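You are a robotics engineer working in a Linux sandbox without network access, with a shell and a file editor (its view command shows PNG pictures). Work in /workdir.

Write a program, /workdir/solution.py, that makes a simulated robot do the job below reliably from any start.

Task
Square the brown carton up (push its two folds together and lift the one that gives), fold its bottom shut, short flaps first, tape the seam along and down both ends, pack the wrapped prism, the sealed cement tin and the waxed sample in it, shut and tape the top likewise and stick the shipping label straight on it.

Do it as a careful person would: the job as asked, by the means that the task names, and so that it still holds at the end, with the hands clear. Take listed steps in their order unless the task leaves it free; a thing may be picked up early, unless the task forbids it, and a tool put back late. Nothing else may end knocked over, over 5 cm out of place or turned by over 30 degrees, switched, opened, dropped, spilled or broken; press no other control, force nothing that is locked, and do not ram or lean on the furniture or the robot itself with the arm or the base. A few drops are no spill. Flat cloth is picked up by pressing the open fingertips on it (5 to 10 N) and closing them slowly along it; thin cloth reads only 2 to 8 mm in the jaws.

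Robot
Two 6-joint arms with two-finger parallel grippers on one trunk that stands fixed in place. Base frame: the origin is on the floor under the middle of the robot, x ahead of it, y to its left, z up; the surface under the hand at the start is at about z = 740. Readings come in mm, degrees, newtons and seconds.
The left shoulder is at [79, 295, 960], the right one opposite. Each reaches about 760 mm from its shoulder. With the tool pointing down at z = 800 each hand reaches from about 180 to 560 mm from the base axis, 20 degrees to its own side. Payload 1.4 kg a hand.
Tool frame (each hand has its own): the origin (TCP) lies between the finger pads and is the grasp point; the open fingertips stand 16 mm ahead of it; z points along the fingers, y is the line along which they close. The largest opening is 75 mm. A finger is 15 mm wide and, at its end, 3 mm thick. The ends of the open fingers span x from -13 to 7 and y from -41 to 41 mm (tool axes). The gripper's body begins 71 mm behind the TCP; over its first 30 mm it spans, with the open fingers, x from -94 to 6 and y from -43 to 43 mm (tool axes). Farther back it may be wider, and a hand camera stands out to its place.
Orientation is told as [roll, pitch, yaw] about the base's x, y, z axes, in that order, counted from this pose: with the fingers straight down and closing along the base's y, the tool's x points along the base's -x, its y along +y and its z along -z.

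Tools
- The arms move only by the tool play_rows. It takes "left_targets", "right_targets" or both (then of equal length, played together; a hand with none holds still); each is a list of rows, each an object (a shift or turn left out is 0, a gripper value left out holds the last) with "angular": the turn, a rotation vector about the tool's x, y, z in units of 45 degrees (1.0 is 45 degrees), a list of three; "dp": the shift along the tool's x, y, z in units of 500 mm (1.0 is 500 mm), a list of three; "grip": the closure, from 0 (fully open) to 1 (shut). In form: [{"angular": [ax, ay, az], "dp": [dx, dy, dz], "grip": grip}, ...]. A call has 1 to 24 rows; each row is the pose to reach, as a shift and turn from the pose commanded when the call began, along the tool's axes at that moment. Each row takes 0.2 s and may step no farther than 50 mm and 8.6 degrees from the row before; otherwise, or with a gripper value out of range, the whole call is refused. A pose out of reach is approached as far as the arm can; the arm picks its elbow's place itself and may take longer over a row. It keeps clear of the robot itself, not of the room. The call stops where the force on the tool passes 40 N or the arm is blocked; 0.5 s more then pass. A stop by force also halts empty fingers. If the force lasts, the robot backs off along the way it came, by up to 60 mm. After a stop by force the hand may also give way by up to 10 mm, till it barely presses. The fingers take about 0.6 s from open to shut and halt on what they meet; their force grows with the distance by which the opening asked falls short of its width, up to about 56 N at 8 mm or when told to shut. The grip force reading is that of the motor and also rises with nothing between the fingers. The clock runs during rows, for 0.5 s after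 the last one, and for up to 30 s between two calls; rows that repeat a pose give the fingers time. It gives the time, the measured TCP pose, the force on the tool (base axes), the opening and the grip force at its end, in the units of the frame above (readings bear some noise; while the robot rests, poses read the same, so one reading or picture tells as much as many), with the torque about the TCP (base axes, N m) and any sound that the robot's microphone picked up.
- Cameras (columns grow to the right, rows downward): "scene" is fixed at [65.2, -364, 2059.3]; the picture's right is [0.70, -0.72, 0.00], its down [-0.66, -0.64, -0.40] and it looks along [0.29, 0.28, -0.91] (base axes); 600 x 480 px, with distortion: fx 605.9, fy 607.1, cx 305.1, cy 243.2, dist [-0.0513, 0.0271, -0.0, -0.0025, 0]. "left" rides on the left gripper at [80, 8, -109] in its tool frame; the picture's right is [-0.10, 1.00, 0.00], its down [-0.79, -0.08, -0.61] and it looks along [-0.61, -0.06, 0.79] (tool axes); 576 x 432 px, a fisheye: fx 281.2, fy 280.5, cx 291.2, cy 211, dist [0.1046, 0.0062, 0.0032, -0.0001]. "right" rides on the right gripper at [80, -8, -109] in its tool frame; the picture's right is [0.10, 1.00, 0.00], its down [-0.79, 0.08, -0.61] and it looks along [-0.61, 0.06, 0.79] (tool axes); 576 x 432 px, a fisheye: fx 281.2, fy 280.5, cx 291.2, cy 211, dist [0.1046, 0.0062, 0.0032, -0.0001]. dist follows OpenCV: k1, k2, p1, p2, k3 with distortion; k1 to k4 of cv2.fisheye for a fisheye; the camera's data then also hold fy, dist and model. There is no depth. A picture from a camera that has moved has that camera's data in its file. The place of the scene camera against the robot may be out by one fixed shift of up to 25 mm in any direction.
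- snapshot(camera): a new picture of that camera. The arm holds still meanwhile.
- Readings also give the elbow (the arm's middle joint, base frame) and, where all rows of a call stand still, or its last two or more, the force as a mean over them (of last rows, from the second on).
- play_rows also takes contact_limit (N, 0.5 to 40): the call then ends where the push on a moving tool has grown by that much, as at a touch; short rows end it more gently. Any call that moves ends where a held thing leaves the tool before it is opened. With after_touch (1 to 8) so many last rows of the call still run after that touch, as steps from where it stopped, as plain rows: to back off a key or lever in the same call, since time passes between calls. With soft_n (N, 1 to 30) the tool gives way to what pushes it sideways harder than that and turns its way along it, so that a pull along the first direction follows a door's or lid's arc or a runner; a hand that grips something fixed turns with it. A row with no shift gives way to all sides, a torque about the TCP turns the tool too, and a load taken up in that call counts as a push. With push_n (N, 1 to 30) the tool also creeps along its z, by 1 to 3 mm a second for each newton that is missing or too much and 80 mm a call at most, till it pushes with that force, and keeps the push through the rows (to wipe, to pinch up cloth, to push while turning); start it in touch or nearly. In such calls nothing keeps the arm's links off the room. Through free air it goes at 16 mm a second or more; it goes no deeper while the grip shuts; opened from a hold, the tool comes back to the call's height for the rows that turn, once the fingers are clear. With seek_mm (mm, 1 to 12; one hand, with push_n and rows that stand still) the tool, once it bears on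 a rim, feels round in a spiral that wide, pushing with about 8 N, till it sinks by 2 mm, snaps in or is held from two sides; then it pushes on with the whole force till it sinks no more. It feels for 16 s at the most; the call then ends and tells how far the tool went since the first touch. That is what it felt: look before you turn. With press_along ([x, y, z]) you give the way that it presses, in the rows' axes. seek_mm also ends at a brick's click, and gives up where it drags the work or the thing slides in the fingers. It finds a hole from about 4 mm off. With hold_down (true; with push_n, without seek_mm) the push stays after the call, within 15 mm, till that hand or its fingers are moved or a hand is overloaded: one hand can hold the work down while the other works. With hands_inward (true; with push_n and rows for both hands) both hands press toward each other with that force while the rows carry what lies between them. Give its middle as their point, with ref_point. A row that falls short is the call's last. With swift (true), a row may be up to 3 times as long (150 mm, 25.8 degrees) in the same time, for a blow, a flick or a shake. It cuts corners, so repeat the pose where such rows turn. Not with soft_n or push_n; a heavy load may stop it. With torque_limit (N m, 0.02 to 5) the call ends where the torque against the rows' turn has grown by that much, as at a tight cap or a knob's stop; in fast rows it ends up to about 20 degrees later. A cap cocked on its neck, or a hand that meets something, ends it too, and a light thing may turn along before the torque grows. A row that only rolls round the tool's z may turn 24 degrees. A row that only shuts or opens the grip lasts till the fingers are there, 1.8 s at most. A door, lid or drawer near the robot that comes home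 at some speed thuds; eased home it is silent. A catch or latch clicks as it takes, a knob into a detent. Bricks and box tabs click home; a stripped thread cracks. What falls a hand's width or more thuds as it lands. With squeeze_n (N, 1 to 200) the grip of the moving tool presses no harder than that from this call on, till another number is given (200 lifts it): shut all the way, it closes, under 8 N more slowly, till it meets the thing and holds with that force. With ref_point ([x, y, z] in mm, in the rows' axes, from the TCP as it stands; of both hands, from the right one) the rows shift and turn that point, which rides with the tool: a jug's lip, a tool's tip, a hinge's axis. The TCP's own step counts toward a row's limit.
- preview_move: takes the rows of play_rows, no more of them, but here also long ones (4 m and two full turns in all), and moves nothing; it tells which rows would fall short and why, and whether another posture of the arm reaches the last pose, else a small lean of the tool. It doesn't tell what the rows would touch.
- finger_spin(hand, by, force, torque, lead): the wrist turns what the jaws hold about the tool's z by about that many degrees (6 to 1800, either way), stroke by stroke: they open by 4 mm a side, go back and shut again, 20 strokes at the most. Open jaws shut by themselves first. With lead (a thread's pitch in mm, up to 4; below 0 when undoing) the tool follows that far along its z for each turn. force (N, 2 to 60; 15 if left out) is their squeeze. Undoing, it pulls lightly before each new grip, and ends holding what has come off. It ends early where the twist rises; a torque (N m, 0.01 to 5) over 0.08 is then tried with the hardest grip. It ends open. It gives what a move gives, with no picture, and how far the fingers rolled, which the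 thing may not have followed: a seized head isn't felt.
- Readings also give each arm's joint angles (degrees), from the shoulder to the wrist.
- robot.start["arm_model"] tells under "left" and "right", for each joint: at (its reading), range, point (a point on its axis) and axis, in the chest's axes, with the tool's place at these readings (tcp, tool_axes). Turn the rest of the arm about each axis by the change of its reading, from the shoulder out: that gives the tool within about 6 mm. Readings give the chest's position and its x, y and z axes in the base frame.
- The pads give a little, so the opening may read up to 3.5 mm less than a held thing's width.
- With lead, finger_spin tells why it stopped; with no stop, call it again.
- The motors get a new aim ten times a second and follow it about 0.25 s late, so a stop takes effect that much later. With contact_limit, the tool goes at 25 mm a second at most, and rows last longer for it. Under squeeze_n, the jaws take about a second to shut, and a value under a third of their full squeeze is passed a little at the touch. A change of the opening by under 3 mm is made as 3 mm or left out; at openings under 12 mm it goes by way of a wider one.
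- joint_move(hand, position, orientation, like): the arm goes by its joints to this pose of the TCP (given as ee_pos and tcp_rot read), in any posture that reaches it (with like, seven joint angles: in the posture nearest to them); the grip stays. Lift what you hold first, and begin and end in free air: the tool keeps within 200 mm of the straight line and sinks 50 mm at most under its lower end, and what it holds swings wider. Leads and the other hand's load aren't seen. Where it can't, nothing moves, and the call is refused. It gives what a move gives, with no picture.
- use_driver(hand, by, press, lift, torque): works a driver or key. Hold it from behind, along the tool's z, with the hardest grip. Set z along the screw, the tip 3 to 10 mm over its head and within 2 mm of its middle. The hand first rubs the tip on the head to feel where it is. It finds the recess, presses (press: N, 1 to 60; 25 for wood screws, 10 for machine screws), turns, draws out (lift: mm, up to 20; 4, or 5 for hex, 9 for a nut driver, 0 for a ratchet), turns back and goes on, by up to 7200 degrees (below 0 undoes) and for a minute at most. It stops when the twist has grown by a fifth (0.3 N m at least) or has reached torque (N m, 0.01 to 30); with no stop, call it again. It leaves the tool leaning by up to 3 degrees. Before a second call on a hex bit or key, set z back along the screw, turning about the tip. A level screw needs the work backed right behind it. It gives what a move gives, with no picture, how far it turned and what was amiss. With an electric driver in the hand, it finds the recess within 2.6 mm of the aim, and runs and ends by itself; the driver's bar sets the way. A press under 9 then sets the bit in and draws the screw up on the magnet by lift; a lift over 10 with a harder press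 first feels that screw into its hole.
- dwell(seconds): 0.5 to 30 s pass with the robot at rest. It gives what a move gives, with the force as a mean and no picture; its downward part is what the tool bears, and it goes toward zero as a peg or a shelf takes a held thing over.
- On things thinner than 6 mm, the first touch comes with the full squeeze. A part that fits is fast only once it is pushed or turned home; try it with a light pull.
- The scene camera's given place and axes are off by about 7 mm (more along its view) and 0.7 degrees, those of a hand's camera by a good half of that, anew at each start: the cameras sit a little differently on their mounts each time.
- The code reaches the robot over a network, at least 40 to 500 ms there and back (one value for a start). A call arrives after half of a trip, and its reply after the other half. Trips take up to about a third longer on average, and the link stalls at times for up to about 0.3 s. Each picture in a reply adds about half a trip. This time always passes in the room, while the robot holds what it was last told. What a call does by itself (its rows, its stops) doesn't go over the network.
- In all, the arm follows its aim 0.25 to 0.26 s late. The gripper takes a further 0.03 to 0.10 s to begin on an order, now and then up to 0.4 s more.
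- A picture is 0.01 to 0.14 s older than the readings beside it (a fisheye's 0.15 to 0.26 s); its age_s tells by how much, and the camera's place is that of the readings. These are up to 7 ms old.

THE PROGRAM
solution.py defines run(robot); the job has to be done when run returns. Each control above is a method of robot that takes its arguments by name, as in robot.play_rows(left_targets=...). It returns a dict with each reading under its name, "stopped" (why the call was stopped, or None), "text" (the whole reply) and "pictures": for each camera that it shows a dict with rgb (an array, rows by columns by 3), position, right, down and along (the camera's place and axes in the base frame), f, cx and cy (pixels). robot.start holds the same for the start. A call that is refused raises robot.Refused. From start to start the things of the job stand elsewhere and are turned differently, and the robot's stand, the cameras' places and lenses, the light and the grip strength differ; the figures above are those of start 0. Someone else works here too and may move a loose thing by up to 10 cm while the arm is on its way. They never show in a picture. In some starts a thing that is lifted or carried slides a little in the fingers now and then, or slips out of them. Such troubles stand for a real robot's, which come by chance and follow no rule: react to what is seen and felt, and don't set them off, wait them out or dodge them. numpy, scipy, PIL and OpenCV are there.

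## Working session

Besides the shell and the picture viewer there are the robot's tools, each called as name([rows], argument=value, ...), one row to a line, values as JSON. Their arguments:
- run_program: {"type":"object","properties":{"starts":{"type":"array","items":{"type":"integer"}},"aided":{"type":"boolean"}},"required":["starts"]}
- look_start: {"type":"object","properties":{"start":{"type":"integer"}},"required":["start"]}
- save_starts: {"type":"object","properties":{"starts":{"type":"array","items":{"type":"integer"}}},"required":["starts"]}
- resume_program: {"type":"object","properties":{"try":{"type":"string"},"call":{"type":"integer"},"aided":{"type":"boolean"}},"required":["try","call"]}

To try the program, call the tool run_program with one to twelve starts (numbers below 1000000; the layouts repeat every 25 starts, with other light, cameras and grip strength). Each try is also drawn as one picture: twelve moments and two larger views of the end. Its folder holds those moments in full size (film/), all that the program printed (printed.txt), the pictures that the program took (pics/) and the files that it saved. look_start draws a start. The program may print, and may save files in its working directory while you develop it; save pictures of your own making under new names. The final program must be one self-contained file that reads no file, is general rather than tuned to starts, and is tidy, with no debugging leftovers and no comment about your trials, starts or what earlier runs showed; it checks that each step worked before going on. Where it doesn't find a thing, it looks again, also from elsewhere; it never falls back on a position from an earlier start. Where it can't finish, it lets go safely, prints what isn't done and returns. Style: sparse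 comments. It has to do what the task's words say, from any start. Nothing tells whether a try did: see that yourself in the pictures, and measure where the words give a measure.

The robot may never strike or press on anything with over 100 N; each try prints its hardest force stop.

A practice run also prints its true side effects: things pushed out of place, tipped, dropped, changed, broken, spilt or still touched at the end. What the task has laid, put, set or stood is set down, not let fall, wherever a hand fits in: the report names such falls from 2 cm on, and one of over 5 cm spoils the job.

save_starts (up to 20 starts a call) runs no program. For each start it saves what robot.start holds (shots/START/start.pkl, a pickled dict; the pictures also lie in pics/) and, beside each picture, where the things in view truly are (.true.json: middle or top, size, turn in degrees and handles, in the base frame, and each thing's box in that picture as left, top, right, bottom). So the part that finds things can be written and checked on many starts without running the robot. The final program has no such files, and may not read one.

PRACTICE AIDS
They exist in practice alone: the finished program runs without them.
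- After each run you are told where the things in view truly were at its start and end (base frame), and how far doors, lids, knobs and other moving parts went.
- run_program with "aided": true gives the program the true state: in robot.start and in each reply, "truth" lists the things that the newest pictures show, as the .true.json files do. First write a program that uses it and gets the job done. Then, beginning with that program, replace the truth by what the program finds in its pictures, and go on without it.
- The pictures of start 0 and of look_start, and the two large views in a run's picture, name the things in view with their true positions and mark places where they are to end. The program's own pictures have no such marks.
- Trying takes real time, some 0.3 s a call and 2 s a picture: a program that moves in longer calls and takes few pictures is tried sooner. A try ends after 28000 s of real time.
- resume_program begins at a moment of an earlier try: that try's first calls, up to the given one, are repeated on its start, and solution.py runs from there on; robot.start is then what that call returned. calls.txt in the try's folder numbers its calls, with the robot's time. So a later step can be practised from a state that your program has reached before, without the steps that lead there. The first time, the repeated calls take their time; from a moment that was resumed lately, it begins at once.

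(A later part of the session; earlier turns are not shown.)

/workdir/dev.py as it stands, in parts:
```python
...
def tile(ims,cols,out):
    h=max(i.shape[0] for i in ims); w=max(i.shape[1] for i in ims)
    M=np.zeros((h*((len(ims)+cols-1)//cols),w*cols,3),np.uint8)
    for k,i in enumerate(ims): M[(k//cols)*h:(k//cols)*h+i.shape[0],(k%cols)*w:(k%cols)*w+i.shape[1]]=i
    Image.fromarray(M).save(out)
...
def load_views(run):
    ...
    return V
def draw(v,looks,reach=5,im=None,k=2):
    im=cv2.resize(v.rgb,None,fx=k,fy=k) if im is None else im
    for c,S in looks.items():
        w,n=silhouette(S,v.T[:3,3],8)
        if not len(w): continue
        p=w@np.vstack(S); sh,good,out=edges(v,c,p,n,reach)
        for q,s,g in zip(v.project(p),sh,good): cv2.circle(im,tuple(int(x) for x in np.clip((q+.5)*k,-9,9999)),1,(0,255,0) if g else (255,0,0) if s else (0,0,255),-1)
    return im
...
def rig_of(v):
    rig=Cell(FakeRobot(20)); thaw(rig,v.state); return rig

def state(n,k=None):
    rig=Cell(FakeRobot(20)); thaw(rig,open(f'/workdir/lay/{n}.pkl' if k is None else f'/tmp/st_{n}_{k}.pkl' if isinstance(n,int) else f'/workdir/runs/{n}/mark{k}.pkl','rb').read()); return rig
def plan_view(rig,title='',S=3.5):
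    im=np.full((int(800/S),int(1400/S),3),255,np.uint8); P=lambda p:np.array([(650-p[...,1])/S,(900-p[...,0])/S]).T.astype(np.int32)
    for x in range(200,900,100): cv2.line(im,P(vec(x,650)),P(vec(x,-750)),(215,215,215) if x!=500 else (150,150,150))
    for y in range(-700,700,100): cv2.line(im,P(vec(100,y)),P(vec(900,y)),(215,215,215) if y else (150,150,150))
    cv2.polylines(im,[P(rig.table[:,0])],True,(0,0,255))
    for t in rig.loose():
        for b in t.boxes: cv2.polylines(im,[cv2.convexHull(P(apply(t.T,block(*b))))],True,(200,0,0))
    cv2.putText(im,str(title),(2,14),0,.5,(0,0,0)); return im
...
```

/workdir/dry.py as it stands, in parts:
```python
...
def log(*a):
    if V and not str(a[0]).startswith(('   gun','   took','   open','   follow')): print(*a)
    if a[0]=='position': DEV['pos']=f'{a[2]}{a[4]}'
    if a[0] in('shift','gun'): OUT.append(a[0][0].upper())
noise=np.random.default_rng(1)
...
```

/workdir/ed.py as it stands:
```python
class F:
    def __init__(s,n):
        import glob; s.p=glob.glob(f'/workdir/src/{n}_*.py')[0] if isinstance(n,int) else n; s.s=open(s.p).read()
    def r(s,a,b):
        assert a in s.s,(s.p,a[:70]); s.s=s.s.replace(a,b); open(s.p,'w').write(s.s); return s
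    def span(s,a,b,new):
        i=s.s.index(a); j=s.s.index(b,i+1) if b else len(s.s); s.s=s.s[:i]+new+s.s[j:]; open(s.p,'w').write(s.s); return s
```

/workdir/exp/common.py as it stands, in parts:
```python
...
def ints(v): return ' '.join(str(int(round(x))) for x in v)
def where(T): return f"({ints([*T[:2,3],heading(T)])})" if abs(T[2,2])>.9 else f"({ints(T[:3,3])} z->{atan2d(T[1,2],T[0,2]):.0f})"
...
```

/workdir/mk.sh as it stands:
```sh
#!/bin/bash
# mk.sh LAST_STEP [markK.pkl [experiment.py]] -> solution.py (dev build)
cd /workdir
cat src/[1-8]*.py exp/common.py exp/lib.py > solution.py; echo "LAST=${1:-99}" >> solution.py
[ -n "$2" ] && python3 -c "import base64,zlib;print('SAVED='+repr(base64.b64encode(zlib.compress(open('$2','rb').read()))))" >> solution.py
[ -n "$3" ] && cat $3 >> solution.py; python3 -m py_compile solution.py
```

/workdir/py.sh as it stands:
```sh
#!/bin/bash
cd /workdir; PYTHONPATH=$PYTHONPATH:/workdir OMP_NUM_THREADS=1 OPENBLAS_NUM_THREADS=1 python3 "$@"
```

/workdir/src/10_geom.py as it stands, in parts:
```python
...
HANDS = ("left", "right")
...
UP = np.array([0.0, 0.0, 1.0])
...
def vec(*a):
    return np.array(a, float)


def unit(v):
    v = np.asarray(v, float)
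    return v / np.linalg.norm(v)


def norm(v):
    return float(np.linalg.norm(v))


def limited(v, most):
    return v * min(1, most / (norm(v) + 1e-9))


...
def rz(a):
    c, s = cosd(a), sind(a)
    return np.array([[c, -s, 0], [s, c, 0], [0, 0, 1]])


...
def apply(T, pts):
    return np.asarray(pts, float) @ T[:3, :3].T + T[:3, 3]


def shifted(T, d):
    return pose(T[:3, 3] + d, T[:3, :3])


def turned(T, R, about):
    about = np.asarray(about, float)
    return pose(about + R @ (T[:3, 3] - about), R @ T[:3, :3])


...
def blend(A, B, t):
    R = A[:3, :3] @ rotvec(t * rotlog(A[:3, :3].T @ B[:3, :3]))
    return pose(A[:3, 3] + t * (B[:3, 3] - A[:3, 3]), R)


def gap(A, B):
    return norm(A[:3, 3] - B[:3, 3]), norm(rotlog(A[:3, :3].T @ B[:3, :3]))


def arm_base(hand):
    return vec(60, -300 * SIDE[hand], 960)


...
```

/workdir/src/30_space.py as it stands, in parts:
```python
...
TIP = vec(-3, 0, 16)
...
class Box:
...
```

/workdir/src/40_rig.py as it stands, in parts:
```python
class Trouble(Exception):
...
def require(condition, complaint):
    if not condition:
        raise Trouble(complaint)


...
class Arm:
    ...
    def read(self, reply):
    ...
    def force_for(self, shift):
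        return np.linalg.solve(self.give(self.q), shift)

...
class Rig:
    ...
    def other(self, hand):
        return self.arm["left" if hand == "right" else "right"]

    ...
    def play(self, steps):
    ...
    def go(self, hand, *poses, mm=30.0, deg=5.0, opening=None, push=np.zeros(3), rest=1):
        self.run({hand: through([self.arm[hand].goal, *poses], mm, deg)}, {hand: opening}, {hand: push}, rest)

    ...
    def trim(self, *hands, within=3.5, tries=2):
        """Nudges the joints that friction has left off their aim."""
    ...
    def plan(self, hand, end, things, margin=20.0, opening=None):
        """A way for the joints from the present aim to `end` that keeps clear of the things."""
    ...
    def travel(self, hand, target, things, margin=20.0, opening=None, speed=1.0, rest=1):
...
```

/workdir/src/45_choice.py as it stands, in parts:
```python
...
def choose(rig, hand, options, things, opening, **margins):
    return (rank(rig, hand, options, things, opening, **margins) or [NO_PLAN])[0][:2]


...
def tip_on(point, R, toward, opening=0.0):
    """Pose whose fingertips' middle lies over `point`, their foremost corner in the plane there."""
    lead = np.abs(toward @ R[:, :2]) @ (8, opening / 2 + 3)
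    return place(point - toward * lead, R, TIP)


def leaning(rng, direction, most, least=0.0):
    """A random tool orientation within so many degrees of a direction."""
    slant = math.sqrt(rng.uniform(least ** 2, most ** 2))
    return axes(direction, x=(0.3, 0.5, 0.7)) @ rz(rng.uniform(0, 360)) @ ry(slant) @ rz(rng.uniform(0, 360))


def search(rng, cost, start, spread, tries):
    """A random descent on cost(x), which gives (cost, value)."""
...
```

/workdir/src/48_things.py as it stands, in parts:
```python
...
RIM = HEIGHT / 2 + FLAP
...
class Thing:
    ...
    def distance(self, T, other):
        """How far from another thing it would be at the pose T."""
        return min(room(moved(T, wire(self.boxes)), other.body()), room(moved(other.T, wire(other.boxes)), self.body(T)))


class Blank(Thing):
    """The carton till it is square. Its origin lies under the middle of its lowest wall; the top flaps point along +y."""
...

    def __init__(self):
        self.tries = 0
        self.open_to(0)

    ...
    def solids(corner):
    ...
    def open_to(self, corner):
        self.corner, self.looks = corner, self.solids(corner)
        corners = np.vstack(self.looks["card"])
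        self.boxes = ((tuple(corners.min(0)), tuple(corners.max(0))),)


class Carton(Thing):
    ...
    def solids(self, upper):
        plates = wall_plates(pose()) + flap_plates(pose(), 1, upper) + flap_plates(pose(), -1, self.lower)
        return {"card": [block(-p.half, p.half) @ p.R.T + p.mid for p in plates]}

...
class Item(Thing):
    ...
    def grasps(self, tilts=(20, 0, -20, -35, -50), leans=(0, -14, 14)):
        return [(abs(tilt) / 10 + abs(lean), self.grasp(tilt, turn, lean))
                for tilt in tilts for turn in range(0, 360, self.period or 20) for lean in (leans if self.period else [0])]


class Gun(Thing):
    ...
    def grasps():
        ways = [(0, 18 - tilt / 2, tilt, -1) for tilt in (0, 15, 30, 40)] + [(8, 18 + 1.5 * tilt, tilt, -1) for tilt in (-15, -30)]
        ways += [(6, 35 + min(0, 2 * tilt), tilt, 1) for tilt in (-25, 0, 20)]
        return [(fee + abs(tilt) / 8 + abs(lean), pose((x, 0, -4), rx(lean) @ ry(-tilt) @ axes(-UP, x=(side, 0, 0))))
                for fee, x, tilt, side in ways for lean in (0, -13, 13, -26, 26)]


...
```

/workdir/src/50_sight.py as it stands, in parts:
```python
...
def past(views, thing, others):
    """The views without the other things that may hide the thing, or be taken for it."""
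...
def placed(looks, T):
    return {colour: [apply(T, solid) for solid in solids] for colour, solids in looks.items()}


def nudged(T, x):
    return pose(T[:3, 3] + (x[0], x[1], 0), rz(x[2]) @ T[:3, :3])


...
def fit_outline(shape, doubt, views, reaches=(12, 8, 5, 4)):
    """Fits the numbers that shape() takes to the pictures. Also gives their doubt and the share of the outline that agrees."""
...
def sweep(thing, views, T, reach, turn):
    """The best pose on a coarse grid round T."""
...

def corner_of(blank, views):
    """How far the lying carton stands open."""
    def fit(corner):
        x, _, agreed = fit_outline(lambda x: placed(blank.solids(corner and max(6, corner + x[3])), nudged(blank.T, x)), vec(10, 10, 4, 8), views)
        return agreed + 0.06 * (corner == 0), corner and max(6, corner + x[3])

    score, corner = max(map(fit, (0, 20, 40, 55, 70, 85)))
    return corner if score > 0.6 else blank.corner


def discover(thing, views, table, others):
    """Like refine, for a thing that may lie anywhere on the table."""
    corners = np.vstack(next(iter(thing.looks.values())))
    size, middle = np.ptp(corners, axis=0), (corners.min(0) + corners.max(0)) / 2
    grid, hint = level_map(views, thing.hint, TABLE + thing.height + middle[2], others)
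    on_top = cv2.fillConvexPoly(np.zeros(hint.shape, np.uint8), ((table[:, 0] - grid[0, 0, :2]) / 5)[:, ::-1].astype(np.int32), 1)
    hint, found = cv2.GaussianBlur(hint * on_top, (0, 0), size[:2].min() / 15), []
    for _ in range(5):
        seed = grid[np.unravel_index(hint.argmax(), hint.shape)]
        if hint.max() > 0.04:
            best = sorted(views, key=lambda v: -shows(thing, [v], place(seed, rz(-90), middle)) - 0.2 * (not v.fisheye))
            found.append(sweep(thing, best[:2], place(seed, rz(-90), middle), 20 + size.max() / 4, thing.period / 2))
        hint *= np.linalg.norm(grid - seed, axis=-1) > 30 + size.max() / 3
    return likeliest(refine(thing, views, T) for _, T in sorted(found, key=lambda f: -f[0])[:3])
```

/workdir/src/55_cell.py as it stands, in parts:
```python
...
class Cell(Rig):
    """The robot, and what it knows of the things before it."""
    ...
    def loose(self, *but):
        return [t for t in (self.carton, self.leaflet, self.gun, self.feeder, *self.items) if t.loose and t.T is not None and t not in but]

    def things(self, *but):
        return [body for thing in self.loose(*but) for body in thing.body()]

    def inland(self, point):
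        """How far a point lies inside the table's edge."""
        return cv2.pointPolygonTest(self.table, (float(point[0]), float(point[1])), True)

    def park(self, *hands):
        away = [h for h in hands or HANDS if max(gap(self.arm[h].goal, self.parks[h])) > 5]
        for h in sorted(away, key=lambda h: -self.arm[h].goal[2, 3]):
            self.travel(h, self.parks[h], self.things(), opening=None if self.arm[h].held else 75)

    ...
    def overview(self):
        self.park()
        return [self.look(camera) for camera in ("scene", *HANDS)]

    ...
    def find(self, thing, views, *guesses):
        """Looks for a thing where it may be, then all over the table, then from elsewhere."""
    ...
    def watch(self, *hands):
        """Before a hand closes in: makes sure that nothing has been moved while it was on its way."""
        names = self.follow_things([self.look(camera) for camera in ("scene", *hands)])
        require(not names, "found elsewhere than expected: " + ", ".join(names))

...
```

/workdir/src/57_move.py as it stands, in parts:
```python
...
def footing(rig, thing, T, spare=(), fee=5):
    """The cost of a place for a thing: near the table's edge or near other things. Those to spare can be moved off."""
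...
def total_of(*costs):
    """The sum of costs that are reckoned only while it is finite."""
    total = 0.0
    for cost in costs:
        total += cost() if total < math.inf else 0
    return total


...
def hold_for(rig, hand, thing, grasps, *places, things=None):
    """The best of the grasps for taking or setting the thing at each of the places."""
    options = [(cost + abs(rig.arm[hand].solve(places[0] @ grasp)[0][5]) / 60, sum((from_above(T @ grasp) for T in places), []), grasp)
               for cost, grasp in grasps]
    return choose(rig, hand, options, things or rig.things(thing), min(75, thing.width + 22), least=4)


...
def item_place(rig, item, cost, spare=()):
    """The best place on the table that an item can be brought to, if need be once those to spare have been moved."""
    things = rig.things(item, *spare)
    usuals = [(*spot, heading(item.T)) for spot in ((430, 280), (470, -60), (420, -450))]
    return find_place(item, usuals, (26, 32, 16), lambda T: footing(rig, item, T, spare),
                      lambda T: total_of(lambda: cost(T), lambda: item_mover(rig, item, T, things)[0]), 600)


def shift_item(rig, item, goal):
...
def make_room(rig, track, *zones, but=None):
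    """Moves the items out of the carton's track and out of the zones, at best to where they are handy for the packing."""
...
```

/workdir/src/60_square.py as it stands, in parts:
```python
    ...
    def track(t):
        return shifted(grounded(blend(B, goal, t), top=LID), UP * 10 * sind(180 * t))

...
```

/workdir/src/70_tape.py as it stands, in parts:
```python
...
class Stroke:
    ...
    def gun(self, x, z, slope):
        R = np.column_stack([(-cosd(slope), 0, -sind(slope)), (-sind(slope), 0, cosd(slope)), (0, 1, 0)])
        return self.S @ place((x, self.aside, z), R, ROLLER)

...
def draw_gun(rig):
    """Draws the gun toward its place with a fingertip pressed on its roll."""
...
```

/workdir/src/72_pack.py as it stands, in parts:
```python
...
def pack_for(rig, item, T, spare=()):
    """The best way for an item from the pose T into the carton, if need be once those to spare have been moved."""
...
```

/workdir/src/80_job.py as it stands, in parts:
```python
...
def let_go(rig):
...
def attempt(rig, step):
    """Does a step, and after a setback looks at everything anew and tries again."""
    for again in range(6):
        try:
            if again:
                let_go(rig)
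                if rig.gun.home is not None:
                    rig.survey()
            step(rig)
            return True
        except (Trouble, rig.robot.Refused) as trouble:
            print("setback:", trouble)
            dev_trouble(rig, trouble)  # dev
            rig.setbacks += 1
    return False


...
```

```bash
cd /workdir && for r in runs/120_* runs/122_*; do echo -n "$(basename $r) "; grep -h '^   clamp' $r/log.txt | head -2 | cut -c9- | tr '\n' ' '; echo; done; cat > /tmp/a.py <<'EOF'
exec(open('/workdir/dev.py').read())
ims=[plan_view(state('122_start24',2),'24 k2'),plan_view(state('122_start24',3),'24 k3'),plan_view(state('122_start14',2),'14 k2'),plan_view(rig_of(load_views('122_start14')[-1]),'14 end')]
tile(ims,2,'/workdir/v/a.png')
EOF
./py.sh /tmp/a.py; sed -n '/^== 2/,/^== 3/p;/^== 7/,$p' runs/122_start14/log.txt | grep -v 'swing\|clamp\|saw' | cut -c1-110 | head -48
```

```text
120_start12  3 -3 -3 F -15 -3 3 | -3 4 1 F 16 1 0 |  2 -3 -4 F -18 -3 18 | -11 4 16 F 22 0 3 | 
120_start21  4 -2 -1 F -16 -6 4 | -7 -2 2 F 16 0 1 |  3 -3 -4 F -18 -4 17 | -16 -1 18 F 22 0 3 | 
120_start3  3 -3 -2 F -17 -3 6 | -7 -3 1 F 14 2 -1 |  3 -3 -4 F -17 -2 17 | -17 -1 20 F 22 0 4 | 
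120_start4  -3 1 -1 F -18 -4 5 | -14 -1 2 F 17 2 1 |  -4 0 -3 F -20 -3 18 | -28 -3 31 F 21 0 5 | 
120_start9  4 1 2 F -15 -2 4 | -8 -4 4 F 17 2 1 |  0 1 -2 F -15 0 12 | -15 4 7 F 19 -1 1 | 
122_start14  3 -3 -2 F -16 -3 2 | -7 0 0 F 16 3 1 |  2 -3 -4 F -17 -3 16 | -13 17 6 F 19 -1 1 | 
122_start22  3 2 0 F -16 -3 4 | -6 0 4 F 17 2 2 |  2 1 -2 F -16 -2 14 | -15 0 17 F 22 0 2 | 
122_start23  3 0 -1 F -16 -4 3 | -7 -1 3 F 16 2 1 |  2 0 -3 F -16 -2 16 | -16 -3 20 F 22 0 3 | 
122_start24  3 3 3 F -18 -1 5 | -3 9 3 F 18 3 1 |  -1 3 -2 F -16 1 12 | -9 26 -2 F 19 1 0 | 
122_start4  52 -1 25 F -2 -2 1 | -59 -1 31 F 2 -1 1 |  37 0 3 F -1 0 0 | -109 -15 54 F 0 -2 -1 | 
== 2 squaring the carton #41 t77 cpu7
position squaring_cost (508 -197 -129) here 999
   goal (443 -90 -84) 22
shift wrapped prism left (373 95 -91) to (430 312 -86) 1
    own 45 wrapped prism 0.93 (375 100 -90) err -4 0 0 1
   took wrapped prism 39.7
shift sealed cement tin left (489 67 -90) to (517 301 -84) 2
    own 61 sealed cement tin 0.90 (491 73 -90) err 2 -3 0 0
   took sealed cement tin 52.8
position squaring_cost (444 -98 -78) here 999
   goal (442 -90 -84) 10
position squaring_cost (450 -87 -90) here 111
   goal (442 -90 -84) 10
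position squaring_cost (431 -96 -76) here 999
   goal (442 -90 -84) 10
position squaring_cost (456 -86 -97) here 140
   goal (442 -90 -84) 10
position squaring_cost (430 -94 -76) here 999
   goal (442 -90 -84) 10
position squaring_cost (455 -86 -95) here 128
   goal (442 -90 -84) 10
position squaring_cost (429 -93 -75) here 999
   goal (442 -90 -84) 10
TROUBLE 162 no place for the carton is in reach ['square', 'position']
position squaring_cost (457 -86 -94) here 131
   goal (442 -90 -84) 9
position squaring_cost (439 -93 -81) here 13
   pushed 13 #191 th 15 off -1 5 0 rot 0 0 1 0 0 0 0/0 0 0 -
== 3 folding the short bottom flaps #209 t467 cpu76 th 92 0 0 - 0/- 1 - -
== 7 packing the prism #412 t894 cpu110 th 90 - - 90 -/- - 1 0
position packing_cost (463 -91 854 z->156) here 999
   goal (403 73 -97) 50
   stand right 0 52 -77 111 [-0.7  0.  -0.7] 5
   stood #421 th 90 off -60 126 126 rot -56 -76 56 - 90 90 90/0 1 0 0
position packing_cost (397 74 -96) here 46
pack wrapped prism left 11 6 48
    own 429 wrapped prism 0.93 (428 310 -86) err -2 1 0 0
   took wrapped prism 0.0
TROUBLE 432 the wrapped prism is not in the jaws ['<lambda>', 'pack', 'take']
position packing_cost (397 74 -97) here 51
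   ready wrapped prism 999 (422 301 -80) 13
TROUBLE 440 the wrapped prism is out of reach ['<lambda>', 'pack', 'lay_ready', 'shift_item']
position packing_cost (397 74 -96) here 51
   ready wrapped prism 999 (422 301 -85) 13
TROUBLE 447 the wrapped prism is out of reach ['<lambda>', 'pack', 'lay_ready', 'shift_item']
position packing_cost (398 74 -97) here 51
   ready wrapped prism 999 (422 301 -85) 13
TROUBLE 453 the wrapped prism is out of reach ['<lambda>', 'pack', 'lay_ready', 'shift_item']
```

View /workdir/v/a.png

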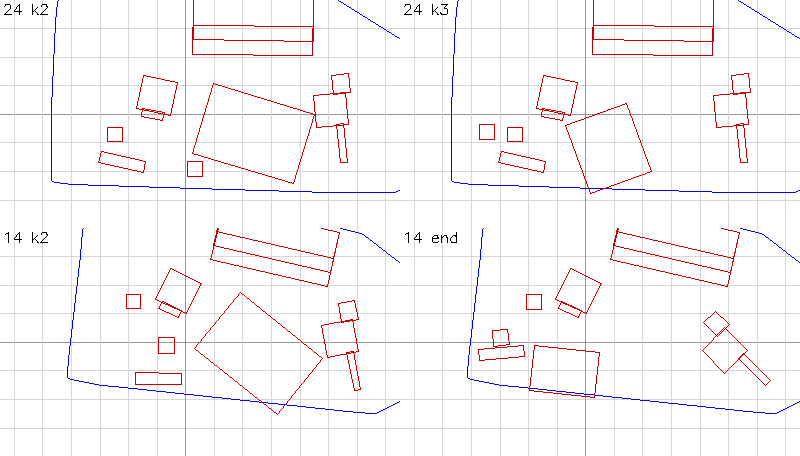

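```bash
cd /workdir && cat > exp/moves.py <<'EOF'
import re,sys,glob
from collections import defaultdict
D=defaultdict(list)
for r in sum((sorted(glob.glob(f'/workdir/runs/{n}_*')) for n in sys.argv[1:]),[]):
    g=None; stand=False
    for l in open(r+'/log.txt'):
        if m:=re.search(r'(goal|via) \((\S+) (\S+) (\S+)\)',l): g=[int(x) for x in m.groups()[1:]]; stand=False
        elif 'stand' in l: stand=True
        elif 'TROUBLE' in l or l.startswith('=='): g=None
        elif (m:=re.search(r'position (\w+)_cost \((\S+) (\S+) (\S+)\)',l)) and g: D[m[1]+'/up'*stand].append(','.join(str(int(x)-y) for x,y in zip(m.groups()[1:],g))); g=None
for k,v in D.items(): print(k,' '.join(v))
EOF
python3 exp/moves.py 114 120 122; cat dry.py dryall.sh
```

```text
squaring 1,-127,-1 2,-95,-2 0,-64,-1 2,-31,-1 2,-11,1 0,-2,0 6,8,-2 10,6,-1 0,2,0 6,3,0 -1,-3,-1 -1,-3,-1 6,1,0 0,3,-1 0,-2,-2 0,6,-5 11,-11,0 -5,5,-1 1,-8,6 8,3,-6 -11,-6,8 14,4,-13 -12,-4,8 13,4,-11 -13,-3,9 -3,-3,3 -12,-2,3 0,2,-1 -2,-7,3 7,-7,-10 -10,2,0 12,-5,-9 -10,2,0 11,-4,-8 -10,3,1 -6,0,-1
short/up 1,-6,0 3,-2,2 -5,-7,0 -1,-2,0 -4,-5,0 2,-2,-1 -5,-1,0 8,3,-2 0,0,0 -4,-9,1 -2,-10,2 0,-5,1
closing 0,2,-1 -2,0,0 -5,0,-1 -6,4,-1 -3,2,0 -1,3,-1 -5,-8,-1 0,8,-2 -4,-6,-1 9,3,-1 0,-4,-1 -2,5,-1 -6,1,-1 2,4,-2 -7,-14,0 3,8,0 -108,-142,-13 0,-2,-1 -4,3,-1 3,3,-1 -3,3,-1 -2,2,-2 -1,-1,-1
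packing/up -3,3,0 -2,-6,1 -3,0,0 5,1,1 0,2,0 -4,0,0 -5,-2,-2 -4,-2,0 -6,1,1 -3,0,1 -2,-1,0
"""dry.py [-v] layout|mark.pkl ... : the whole job on ideal kinematics, no physics"""
import sys; exec(open('/workdir/dev.py').read())
V='-v' in sys.argv; OUT=[]
def log(*a):
    if V and not str(a[0]).startswith(('   gun','   took','   open','   follow')): print(*a)
    if a[0]=='position': DEV['pos']=f'{a[2]}{a[4]}'
    if a[0] in('shift','gun'): OUT.append(a[0][0].upper())
noise=np.random.default_rng(1)
def play(self,steps):
    for h in steps[0]:
        a=self.arm[h]; a.command,a.aim,a.lean=steps[-1][h][:3]; a.q=a.aim.copy()
        if steps[-1][h][3] is not None: a.opening=steps[-1][h][3]
        if a.held and a.grasp is not None: a.opening=a.held.width
    DEV['rows']=DEV.get('rows',0)+len(steps)+3
    return None,len(steps)
def dev_reach(arm,path):
    sp=min([arm.solve(p)[1] for p in path if np.ndim(p)==2]+[0])
    if sp<-1: OUT.append(f'!{sys._getframe(2).f_code.co_name}/{sys._getframe(3).f_code.co_name}{sp:.0f}')
def review(s):
    s.park(); s.carton.T=nudged(s.carton.T,noise.normal(0,(3,3,1))); s.guesses=[]
    if s.carton.T[2,2]>.9 and abs(wrap(heading(s.carton.T)+80))>90: s.carton.T=s.carton.T@pose(R=rz(180))
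    return []
Cell.peek=lambda *a:[]; Stroke.check_hold=lambda s:0; Rig.play=play; Rig.look=Cell.watch=Cell.find=Rig.call=Rig.resync=lambda *a,**k:None; Cell.review=review; Cell.sight=lambda s,h,t:t.T
upstanding=lambda r:r.review() or []; taped=labelled=lambda *a:True; confirm_taken=lambda *a:0
def _in(s,i,v): i.loose,i.packed=False,True; s.carton.weight+=i.weight
Cell.look_inside=_in
exec(open('/workdir/exp/drypatch.py').read())
_req=require
def require(c,m): _req(c or 'in the jaws' in m or 'not taken' in m,m)
for name in [a for a in sys.argv[1:] if a!='-v']:
    rig=Cell(FakeRobot(20)); k0=thaw(rig,open(name if '.pkl' in name else f'lay/{name}.pkl','rb').read())['k']; OUT.clear(); t0=time.time(); DEV['rows']=0
    if name.isdigit(): rig.clear_view(load_view(f'shots/{name}/pics/000_scene.png'))
    for h,a in rig.arm.items(): a.q=a.aim=a.command=a.solve(rig.parks[h])[0]
    for k,(n,step) in list(enumerate(STEPS))[k0:]:
        t=time.time(); DEV['pos']=''; open(f'/tmp/st_{name.split("/")[-1]}_{k}.pkl','wb').write(freeze(rig,k=k))
        try: step(rig)
        except Trouble as e: OUT.append(f'FAIL {k} {e} {[f.name for f in traceback.extract_tb(e.__traceback__)][1:-2]}'); open(f'/tmp/st_{name.split("/")[-1]}_f.pkl','wb').write(freeze(rig,k=k)); break
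        if k in(2,3,4,7,10,11,14): OUT.append(DEV['pos'])
        if V: print('==',k,n,f'{time.time()-t:.0f}s')
    print(name[-20:],*OUT,f'{time.time()-t0:.0f}s',f"{DEV['rows']/5:.0f}s"*V,flush=True)
#!/bin/bash
# dryall.sh [layouts...] : dry runs on both CPUs
cd /workdir; L=${@:-$(ls lay | sed 's/.pkl//' | sort -n)}
echo $L | xargs -n1 -P2 sh -c './py.sh dry.py -v $0 > /tmp/dry_$0.txt 2>&1; tail -1 /tmp/dry_$0.txt' | sort -n | uniq | cut -c1-${W:-230}
```

```bash
cd /workdir && cat > /tmp/e.py <<'EOF'
from ed import F
F(57).span('''    def move():
        for h in HANDS:
            rig.travel(h, ways[h](0, 30)''','''    cost, ways = choose_pair''','''    def play(steps, rest=1):
        """Steps are (time along the way, height, share of the press, share of the pull). Gives how far the fingertips lag."""
        def pull(h, t):
            return unit((ways[h](t + 0.01) - ways[h](t))[:3, 3]) * 0.3 * (press + carton.weight / 2) + extra[h]

        rig.run({h: [ways[h](t, z) for t, z, _, _ in steps] for h in HANDS}, rest=rest,
                push={h: [pull(h, t) * ahead - UP * press * down for t, _, down, ahead in steps] for h in HANDS})
        return {h: (apply(arm.goal, TIP) - apply(arm.now, TIP) + FLEX * pull(h, steps[-1][0]) * steps[-1][3]) * (1, 1, 0) for h, arm in rig.arm.items()}

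    def move():
        for h in HANDS:
            rig.travel(h, ways[h](0, 30), rig.things(), opening=0)
        rig.watch(*HANDS)
        n = 2 + int(max(gap(ways[h](0), ways[h](1))[0] for h in HANDS) / 10)
        landed = play([(0, z, 0, 0) for z in (20, 12, 6, 2, 0)] + [(0, 0, 0.5, 0), (0, 0, 1, 0)], 2)
        for part in np.array_split(np.linspace(0, 1, n), 1 + n // 6) + [[1]] * 4:
            lags = play([(t, 0, 1, 1) for t in part])
            if part[-1] == 1 and max(norm(lags[h] - landed[h]) for h in HANDS) < 2.5:
                break
            extra.update({h: limited(extra[h] + 0.8 * arm.force_for(lags[h] - landed[h]), 6) for h, arm in rig.arm.items()})
        log("   dragged", *[f"{ints(lags[h] - landed[h])} {extra[h]}" for h in HANDS])  # dev
        play([(1, 0, 1, 0.5), (1, 0, 1, 0), (1, 0, 0.5, 0), (1, 0, 0, 0), (1, 12, 0, 0), (1, 30, 0, 0)])

    extra = dict.fromkeys(HANDS, np.zeros(3))
''')
F(40).r('''STIFFNESS = vec(80, 80, 80, 10, 10, 10)
''','''STIFFNESS = vec(80, 80, 80, 10, 10, 10)
FLEX = 0.5  # mm/N by which the links bend unseen by the motors
''').r('+ 0.5 * np.eye(3)','+ FLEX * np.eye(3)')
F(70).span('def draw_gun','def return_gun','').r('            draw_gun(rig)','            draw(rig, gun, lambda T: gap(T, gun.home)[0] / 5)')
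F(48).r('hub, home = vec(128, 26, 25), None','crown, home = vec(128, 26, 25), None').r('    height, tries = 20, 0','    height, tries, crown = 20, 0, vec(0, 0, 20)')
F(57).r('''def item_mover(''','''def draw(rig, thing, cost):
    """Draws a thing toward a place of lower cost, with a fingertip pressed on its top."""
    def total(pull):
        return total_of(lambda: sum(footing(rig, thing, shifted(thing.T, pull * t)) for t in (0.2, 0.6, 1)) / 3, lambda: cost(shifted(thing.T, pull)))

    dice, press = rig.dice(), 6 + 1.5 * thing.weight
    pull = min((rz(turn) @ (far, 0, 0) for turn in range(0, 360, 20) for far in (40, 80, 130)), key=total)
    tips = [tip_on(apply(thing.T, thing.crown) - unit(pull) * 6, leaning(dice, -UP, 45), -UP) for _ in range(600)]
    options = [(30 * (1 + T[2, 2]), [shifted(T, UP * 30), T, shifted(T, pull)], T) for T in tips]
    _, T, hand = min((choose(rig, h, options, rig.things(thing), 0) + (h,) for h in HANDS), key=lambda plan: plan[0])
    require(T is not None and total(pull) < math.inf, f"the {thing.name} is out of reach")
    rig.park(rig.other(hand).hand)
    rig.travel(hand, shifted(T, UP * 30), rig.things(), opening=0)
    rig.watch(hand)
    rig.trim(hand)
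    rig.go(hand, T, mm=7)
    steps = [(0, k / 3, 0) for k in (1, 2, 3)] + [(t, 1, 1) for t in np.linspace(0, 1, 16)] + [(1, k / 2, 0) for k in (2, 1, 0)]
    rig.run({hand: [shifted(T, pull * t) for t, _, _ in steps]},
            push={hand: [unit(pull) * 0.35 * (press + thing.weight) * ahead - UP * press * down for _, down, ahead in steps]})
    rig.go(hand, shifted(T, pull + UP * 40), mm=15)
    thing.T, before = shifted(thing.T, pull), thing.T
    rig.find(thing, rig.overview(), before)
    log("drawn", thing.name, where(before), where(thing.T))  # dev


def loosen(rig, item):
    """Draws an item that lies too far off, or too near to other things, to where it can be taken."""
    def cost(T):
        taking = min(hold_for(rig, h, item, item.grasps(), T)[0] for h in HANDS)
        return min(taking, 60 + min(norm((T[:3, 3] - arm_base(h))[:2]) for h in HANDS) / 5)

    for _ in range(3):
        if cost(item.T) > 90:
            draw(rig, item, cost)


def item_mover(''').r('''        shift_item(rig, item, item_place(rig, item, functools''','''        loosen(rig, item)
        shift_item(rig, item, item_place(rig, item, functools''')
F(72).r('''    here, others = pack_for(''','''    loosen(rig, item)
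    here, others = pack_for(''')
F(60).r('''        make_room(rig, [blank.T], Box(blank.T, (-178, -45, 0), (-110, 95, 40)), Box(blank.T, (-160, -RIM - 5, 0), (-110, RIM + 5, 40)))
''','''        make_room(rig, [blank.T], Box(blank.T, (-178, -45, 0), (345, 95, 40)), Box(blank.T, (-160, -RIM - 5, 0), (-110, RIM + 5, 40)))
''').r('''        higher = np.clip(''','''        require(left.miss < 25, "the left hand has missed its fold")
        higher = np.clip(''')
EOF
PYTHONPATH=. python3 /tmp/e.py; grep -n 'hub' src/*.py | cut -c1-120; sed -i 's/^def draw(v,looks/def draw_edges(v,looks/' dev.py
cat > /tmp/a.py <<'EOF'
exec(open('/workdir/dev.py').read())
for run,n in (('122_start4',158),('122_start24',173),('122_start14',209),('122_start22',None),('122_start23',None)):
    V=load_views(run)
    if n is None: n=max(v.n for v in V if v.step==2)
    vs=[v for v in V if n-2<=v.n<=n]; rig=rig_of(vs[-1]); b=rig.carton; print(run,[v.camera for v in vs],b.corner,where(b.T))
    for c in (0,20,40,55,70,85):
        x,_,ag=fit_outline(lambda x: placed(b.solids(c and max(6,c+x[3])),nudged(b.T,x)),vec(10,10,4,8),vs)
        b.open_to(c); t=time.time(); s,T=track(b,past(vs,b,rig.loose(b)),b.T); print(f'  {c} fit {ag:.2f} {ints(x)} track {s:.2f} {where(T)} {time.time()-t:.1f}s',end=';')
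    print()
EOF
./py.sh /tmp/a.py
```

```text
src/70_tape.py:42:        """Sees by the hub of the roll how the gun has slid or sagged in the fingers, and allows for t
122_start4 ['scene', 'left', 'right'] 90 (437 -106 -85)
  0 fit 0.44 3 10 -1 0 track 0.79 (434 -9 -86) 0.2s;  20 fit 0.14 4 3 -2 0 track 0.35 (398 -8 -87) 0.2s;  40 fit 0.18 5 -2 0 6 track 0.23 (360 -82 -86) 0.2s;  55 fit 0.25 6 -11 0 -1 track 0.24 (444 -119 -85) 0.1s;  70 fit 0.26 6 -7 -1 -1 track 0.27 (444 -115 -85) 0.2s;  85 fit 0.16 6 -5 0 0 track 0.25 (321 -172 -85) 0.2s;
122_start24 ['scene', 'left', 'right'] 90 (384 -77 -67)
  0 fit 0.28 -4 -5 -3 0 track 0.27 (380 -81 -70) 0.2s;  20 fit 0.26 -3 -8 -3 0 track 0.26 (381 -85 -70) 0.2s;  40 fit 0.24 -2 -9 -3 7 track 0.25 (381 -86 -70) 0.2s;  55 fit 0.29 -5 -1 -3 24 track 0.24 (381 -86 -70) 0.2s;  70 fit 0.52 -5 -1 -2 13 track 0.49 (362 -32 -70) 0.2s;  85 fit 0.88 -4 -3 -3 5 track 0.61 (376 -69 -70) 0.2s;
122_start14 ['scene', 'left', 'right'] 90 (439 -93 -81)
  0 fit 0.17 -9 4 1 0 track 0.17 (430 -88 -79) 0.2s;  20 fit 0.18 -10 7 1 2 track 0.17 (429 -86 -80) 0.2s;  40 fit 0.22 -7 6 1 4 track 0.21 (433 -101 -79) 0.2s;  55 fit 0.44 -3 15 -2 31 track 0.35 (423 8 -82) 0.2s;  70 fit 0.62 -3 14 -2 19 track 0.49 (428 -24 -82) 0.2s;  85 fit 0.82 -2 12 -2 7 track 0.79 (433 -64 -82) 0.0s;
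122_start22 ['scene', 'left', 'right'] 90 (395 -26 -81)
  0 fit 0.26 -6 9 -1 0 track 0.26 (389 -18 -82) 0.2s;  20 fit 0.21 -5 5 -1 1 track 0.22 (390 -22 -82) 0.2s;  40 fit 0.53 -1 4 -1 43 track 0.39 (386 10 -81) 0.2s;  55 fit 0.55 -1 4 -1 30 track 0.29 (391 -22 -81) 0.2s;  70 fit 0.87 -1 3 -1 20 track 0.52 (387 28 -82) 0.2s;  85 fit 0.90 -1 3 -1 5 track 0.76 (393 -11 -82) 0.0s;
122_start23 ['scene', 'left', 'right'] 90 (406 -98 -93)
  0 fit 0.12 -11 6 -1 0 track 0.31 (402 29 -94) 0.2s;  20 fit 0.29 -6 13 4 27 track 0.10 (396 -98 -92) 0.2s;  40 fit 0.38 -1 18 0 8 track 0.27 (400 -80 -91) 0.2s;  55 fit 0.40 1 17 -1 15 track 0.36 (407 -80 -94) 0.2s;  70 fit 0.63 1 17 -1 13 track 0.62 (411 -40 -94) 0.2s;  85 fit 0.89 1 6 -1 5 track 0.82 (408 -80 -94) 0.0s;
```

```bash
cd /workdir && cat > /tmp/e.py <<'EOF'
from ed import F
F(50).span('def corner_of','def discover','''def corner_of(blank, views):
    """How far the lying carton stands open, where it lay or else nearby."""
    def fit(corner, T):
        x, _, agreed = fit_outline(lambda x: placed(blank.solids(corner and max(6, corner + x[3])), nudged(T, x)), vec(10, 10, 4, 8), views)
        return agreed + 0.06 * (corner == 0), corner and max(6, corner + x[3])

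    for reach in (0, 150):
        score, corner = max(fit(a, sweep(Blank(a), views, blank.T, reach, 45)[1] if reach else blank.T) for a in (0, 20, 40, 55, 70, 85))
        if score > 0.6:
            return corner
    return blank.corner


''')
F(48).r('''    def __init__(self):
        self.tries = 0
        self.open_to(0)''','''    def __init__(self, corner=0):
        self.tries = 0
        self.open_to(corner)''')
s=open('dry.py').read()
s=s.replace("noise=np.random.default_rng(1)","SEED=int(os.environ.get('SEED',0)); noise=np.random.default_rng(1+SEED)")
s=s.replace("if a[0] in('shift','gun')","if a[0] in('shift','gun','drawn')")
s=s.replace("_req=require",'''def meddle(s,t):
    """the other person"""
    if not SEED or noise.random()>.12: return
    for _ in range(50):
        T=turned(shifted(t.T,rz(noise.uniform(0,360))@(noise.uniform(25,100),0,0)),rz(noise.normal(0,3)),t.T[:3,3])
        if all(t.distance(blend(t.T,T,u),o)>min(2,t.distance(t.T,o)-.1) for o in s.loose(t) for u in(.3,.6,1)) and s.inland(apply(T,t.middle))>40:
            t.T=T; raise Trouble('moved '+t.name.split()[-1]+where(T))
def _sight(s,h,t): meddle(s,t); return t.T
def _watch(s,*h):
    if noise.random()<.3: meddle(s,noise.choice([t for t in s.loose(s.leaflet,s.feeder) if t is not s.carton or os.environ.get('BOX')] or [s.gun]))
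Cell.sight=_sight; Cell.watch=_watch
_req=require''')
s=s.replace('''        try: step(rig)
''','''        try:
            for again in range(6):
                try:
                    if again: let_go(rig)
                    step(rig); break
                except Trouble as e:
                    if again==5: raise
                    rig.setbacks+=1
                    if f'[{e}]' not in OUT: OUT.append(f'[{e}]')
''').replace("    if name.isdigit(): rig.clear_view","    noise=np.random.default_rng([SEED,sum(name.encode())])\n    if name.isdigit(): rig.clear_view")
open('dry.py','w').write(s)
EOF
PYTHONPATH=. python3 /tmp/e.py; ls lay | tr '\n' ' '; cat exp/drypatch.py; for n in 3 4 9 12 14 21 22 23 24; do cp $(ls -d runs/12[02]_start$n | tail -1)/mark2.pkl lay/$n.pkl; done;  SEED=1 W=260 ./dryall.sh > /tmp/dryall.txt 2>&1 &
sleep 570; cat /tmp/dryall.txt
```

```text
0.pkl 1.pkl 10.pkl 11.pkl 12.pkl 13.pkl 14.pkl 15.pkl 16.pkl 17.pkl 18.pkl 19.pkl 2.pkl 20.pkl 21.pkl 22.pkl 23.pkl 24.pkl 3.pkl 4.pkl 5.pkl 6.pkl 7.pkl 8.pkl 9.pkl 
```

```bash
cd /workdir && ./mk.sh 99
```

```text
(no output)
```

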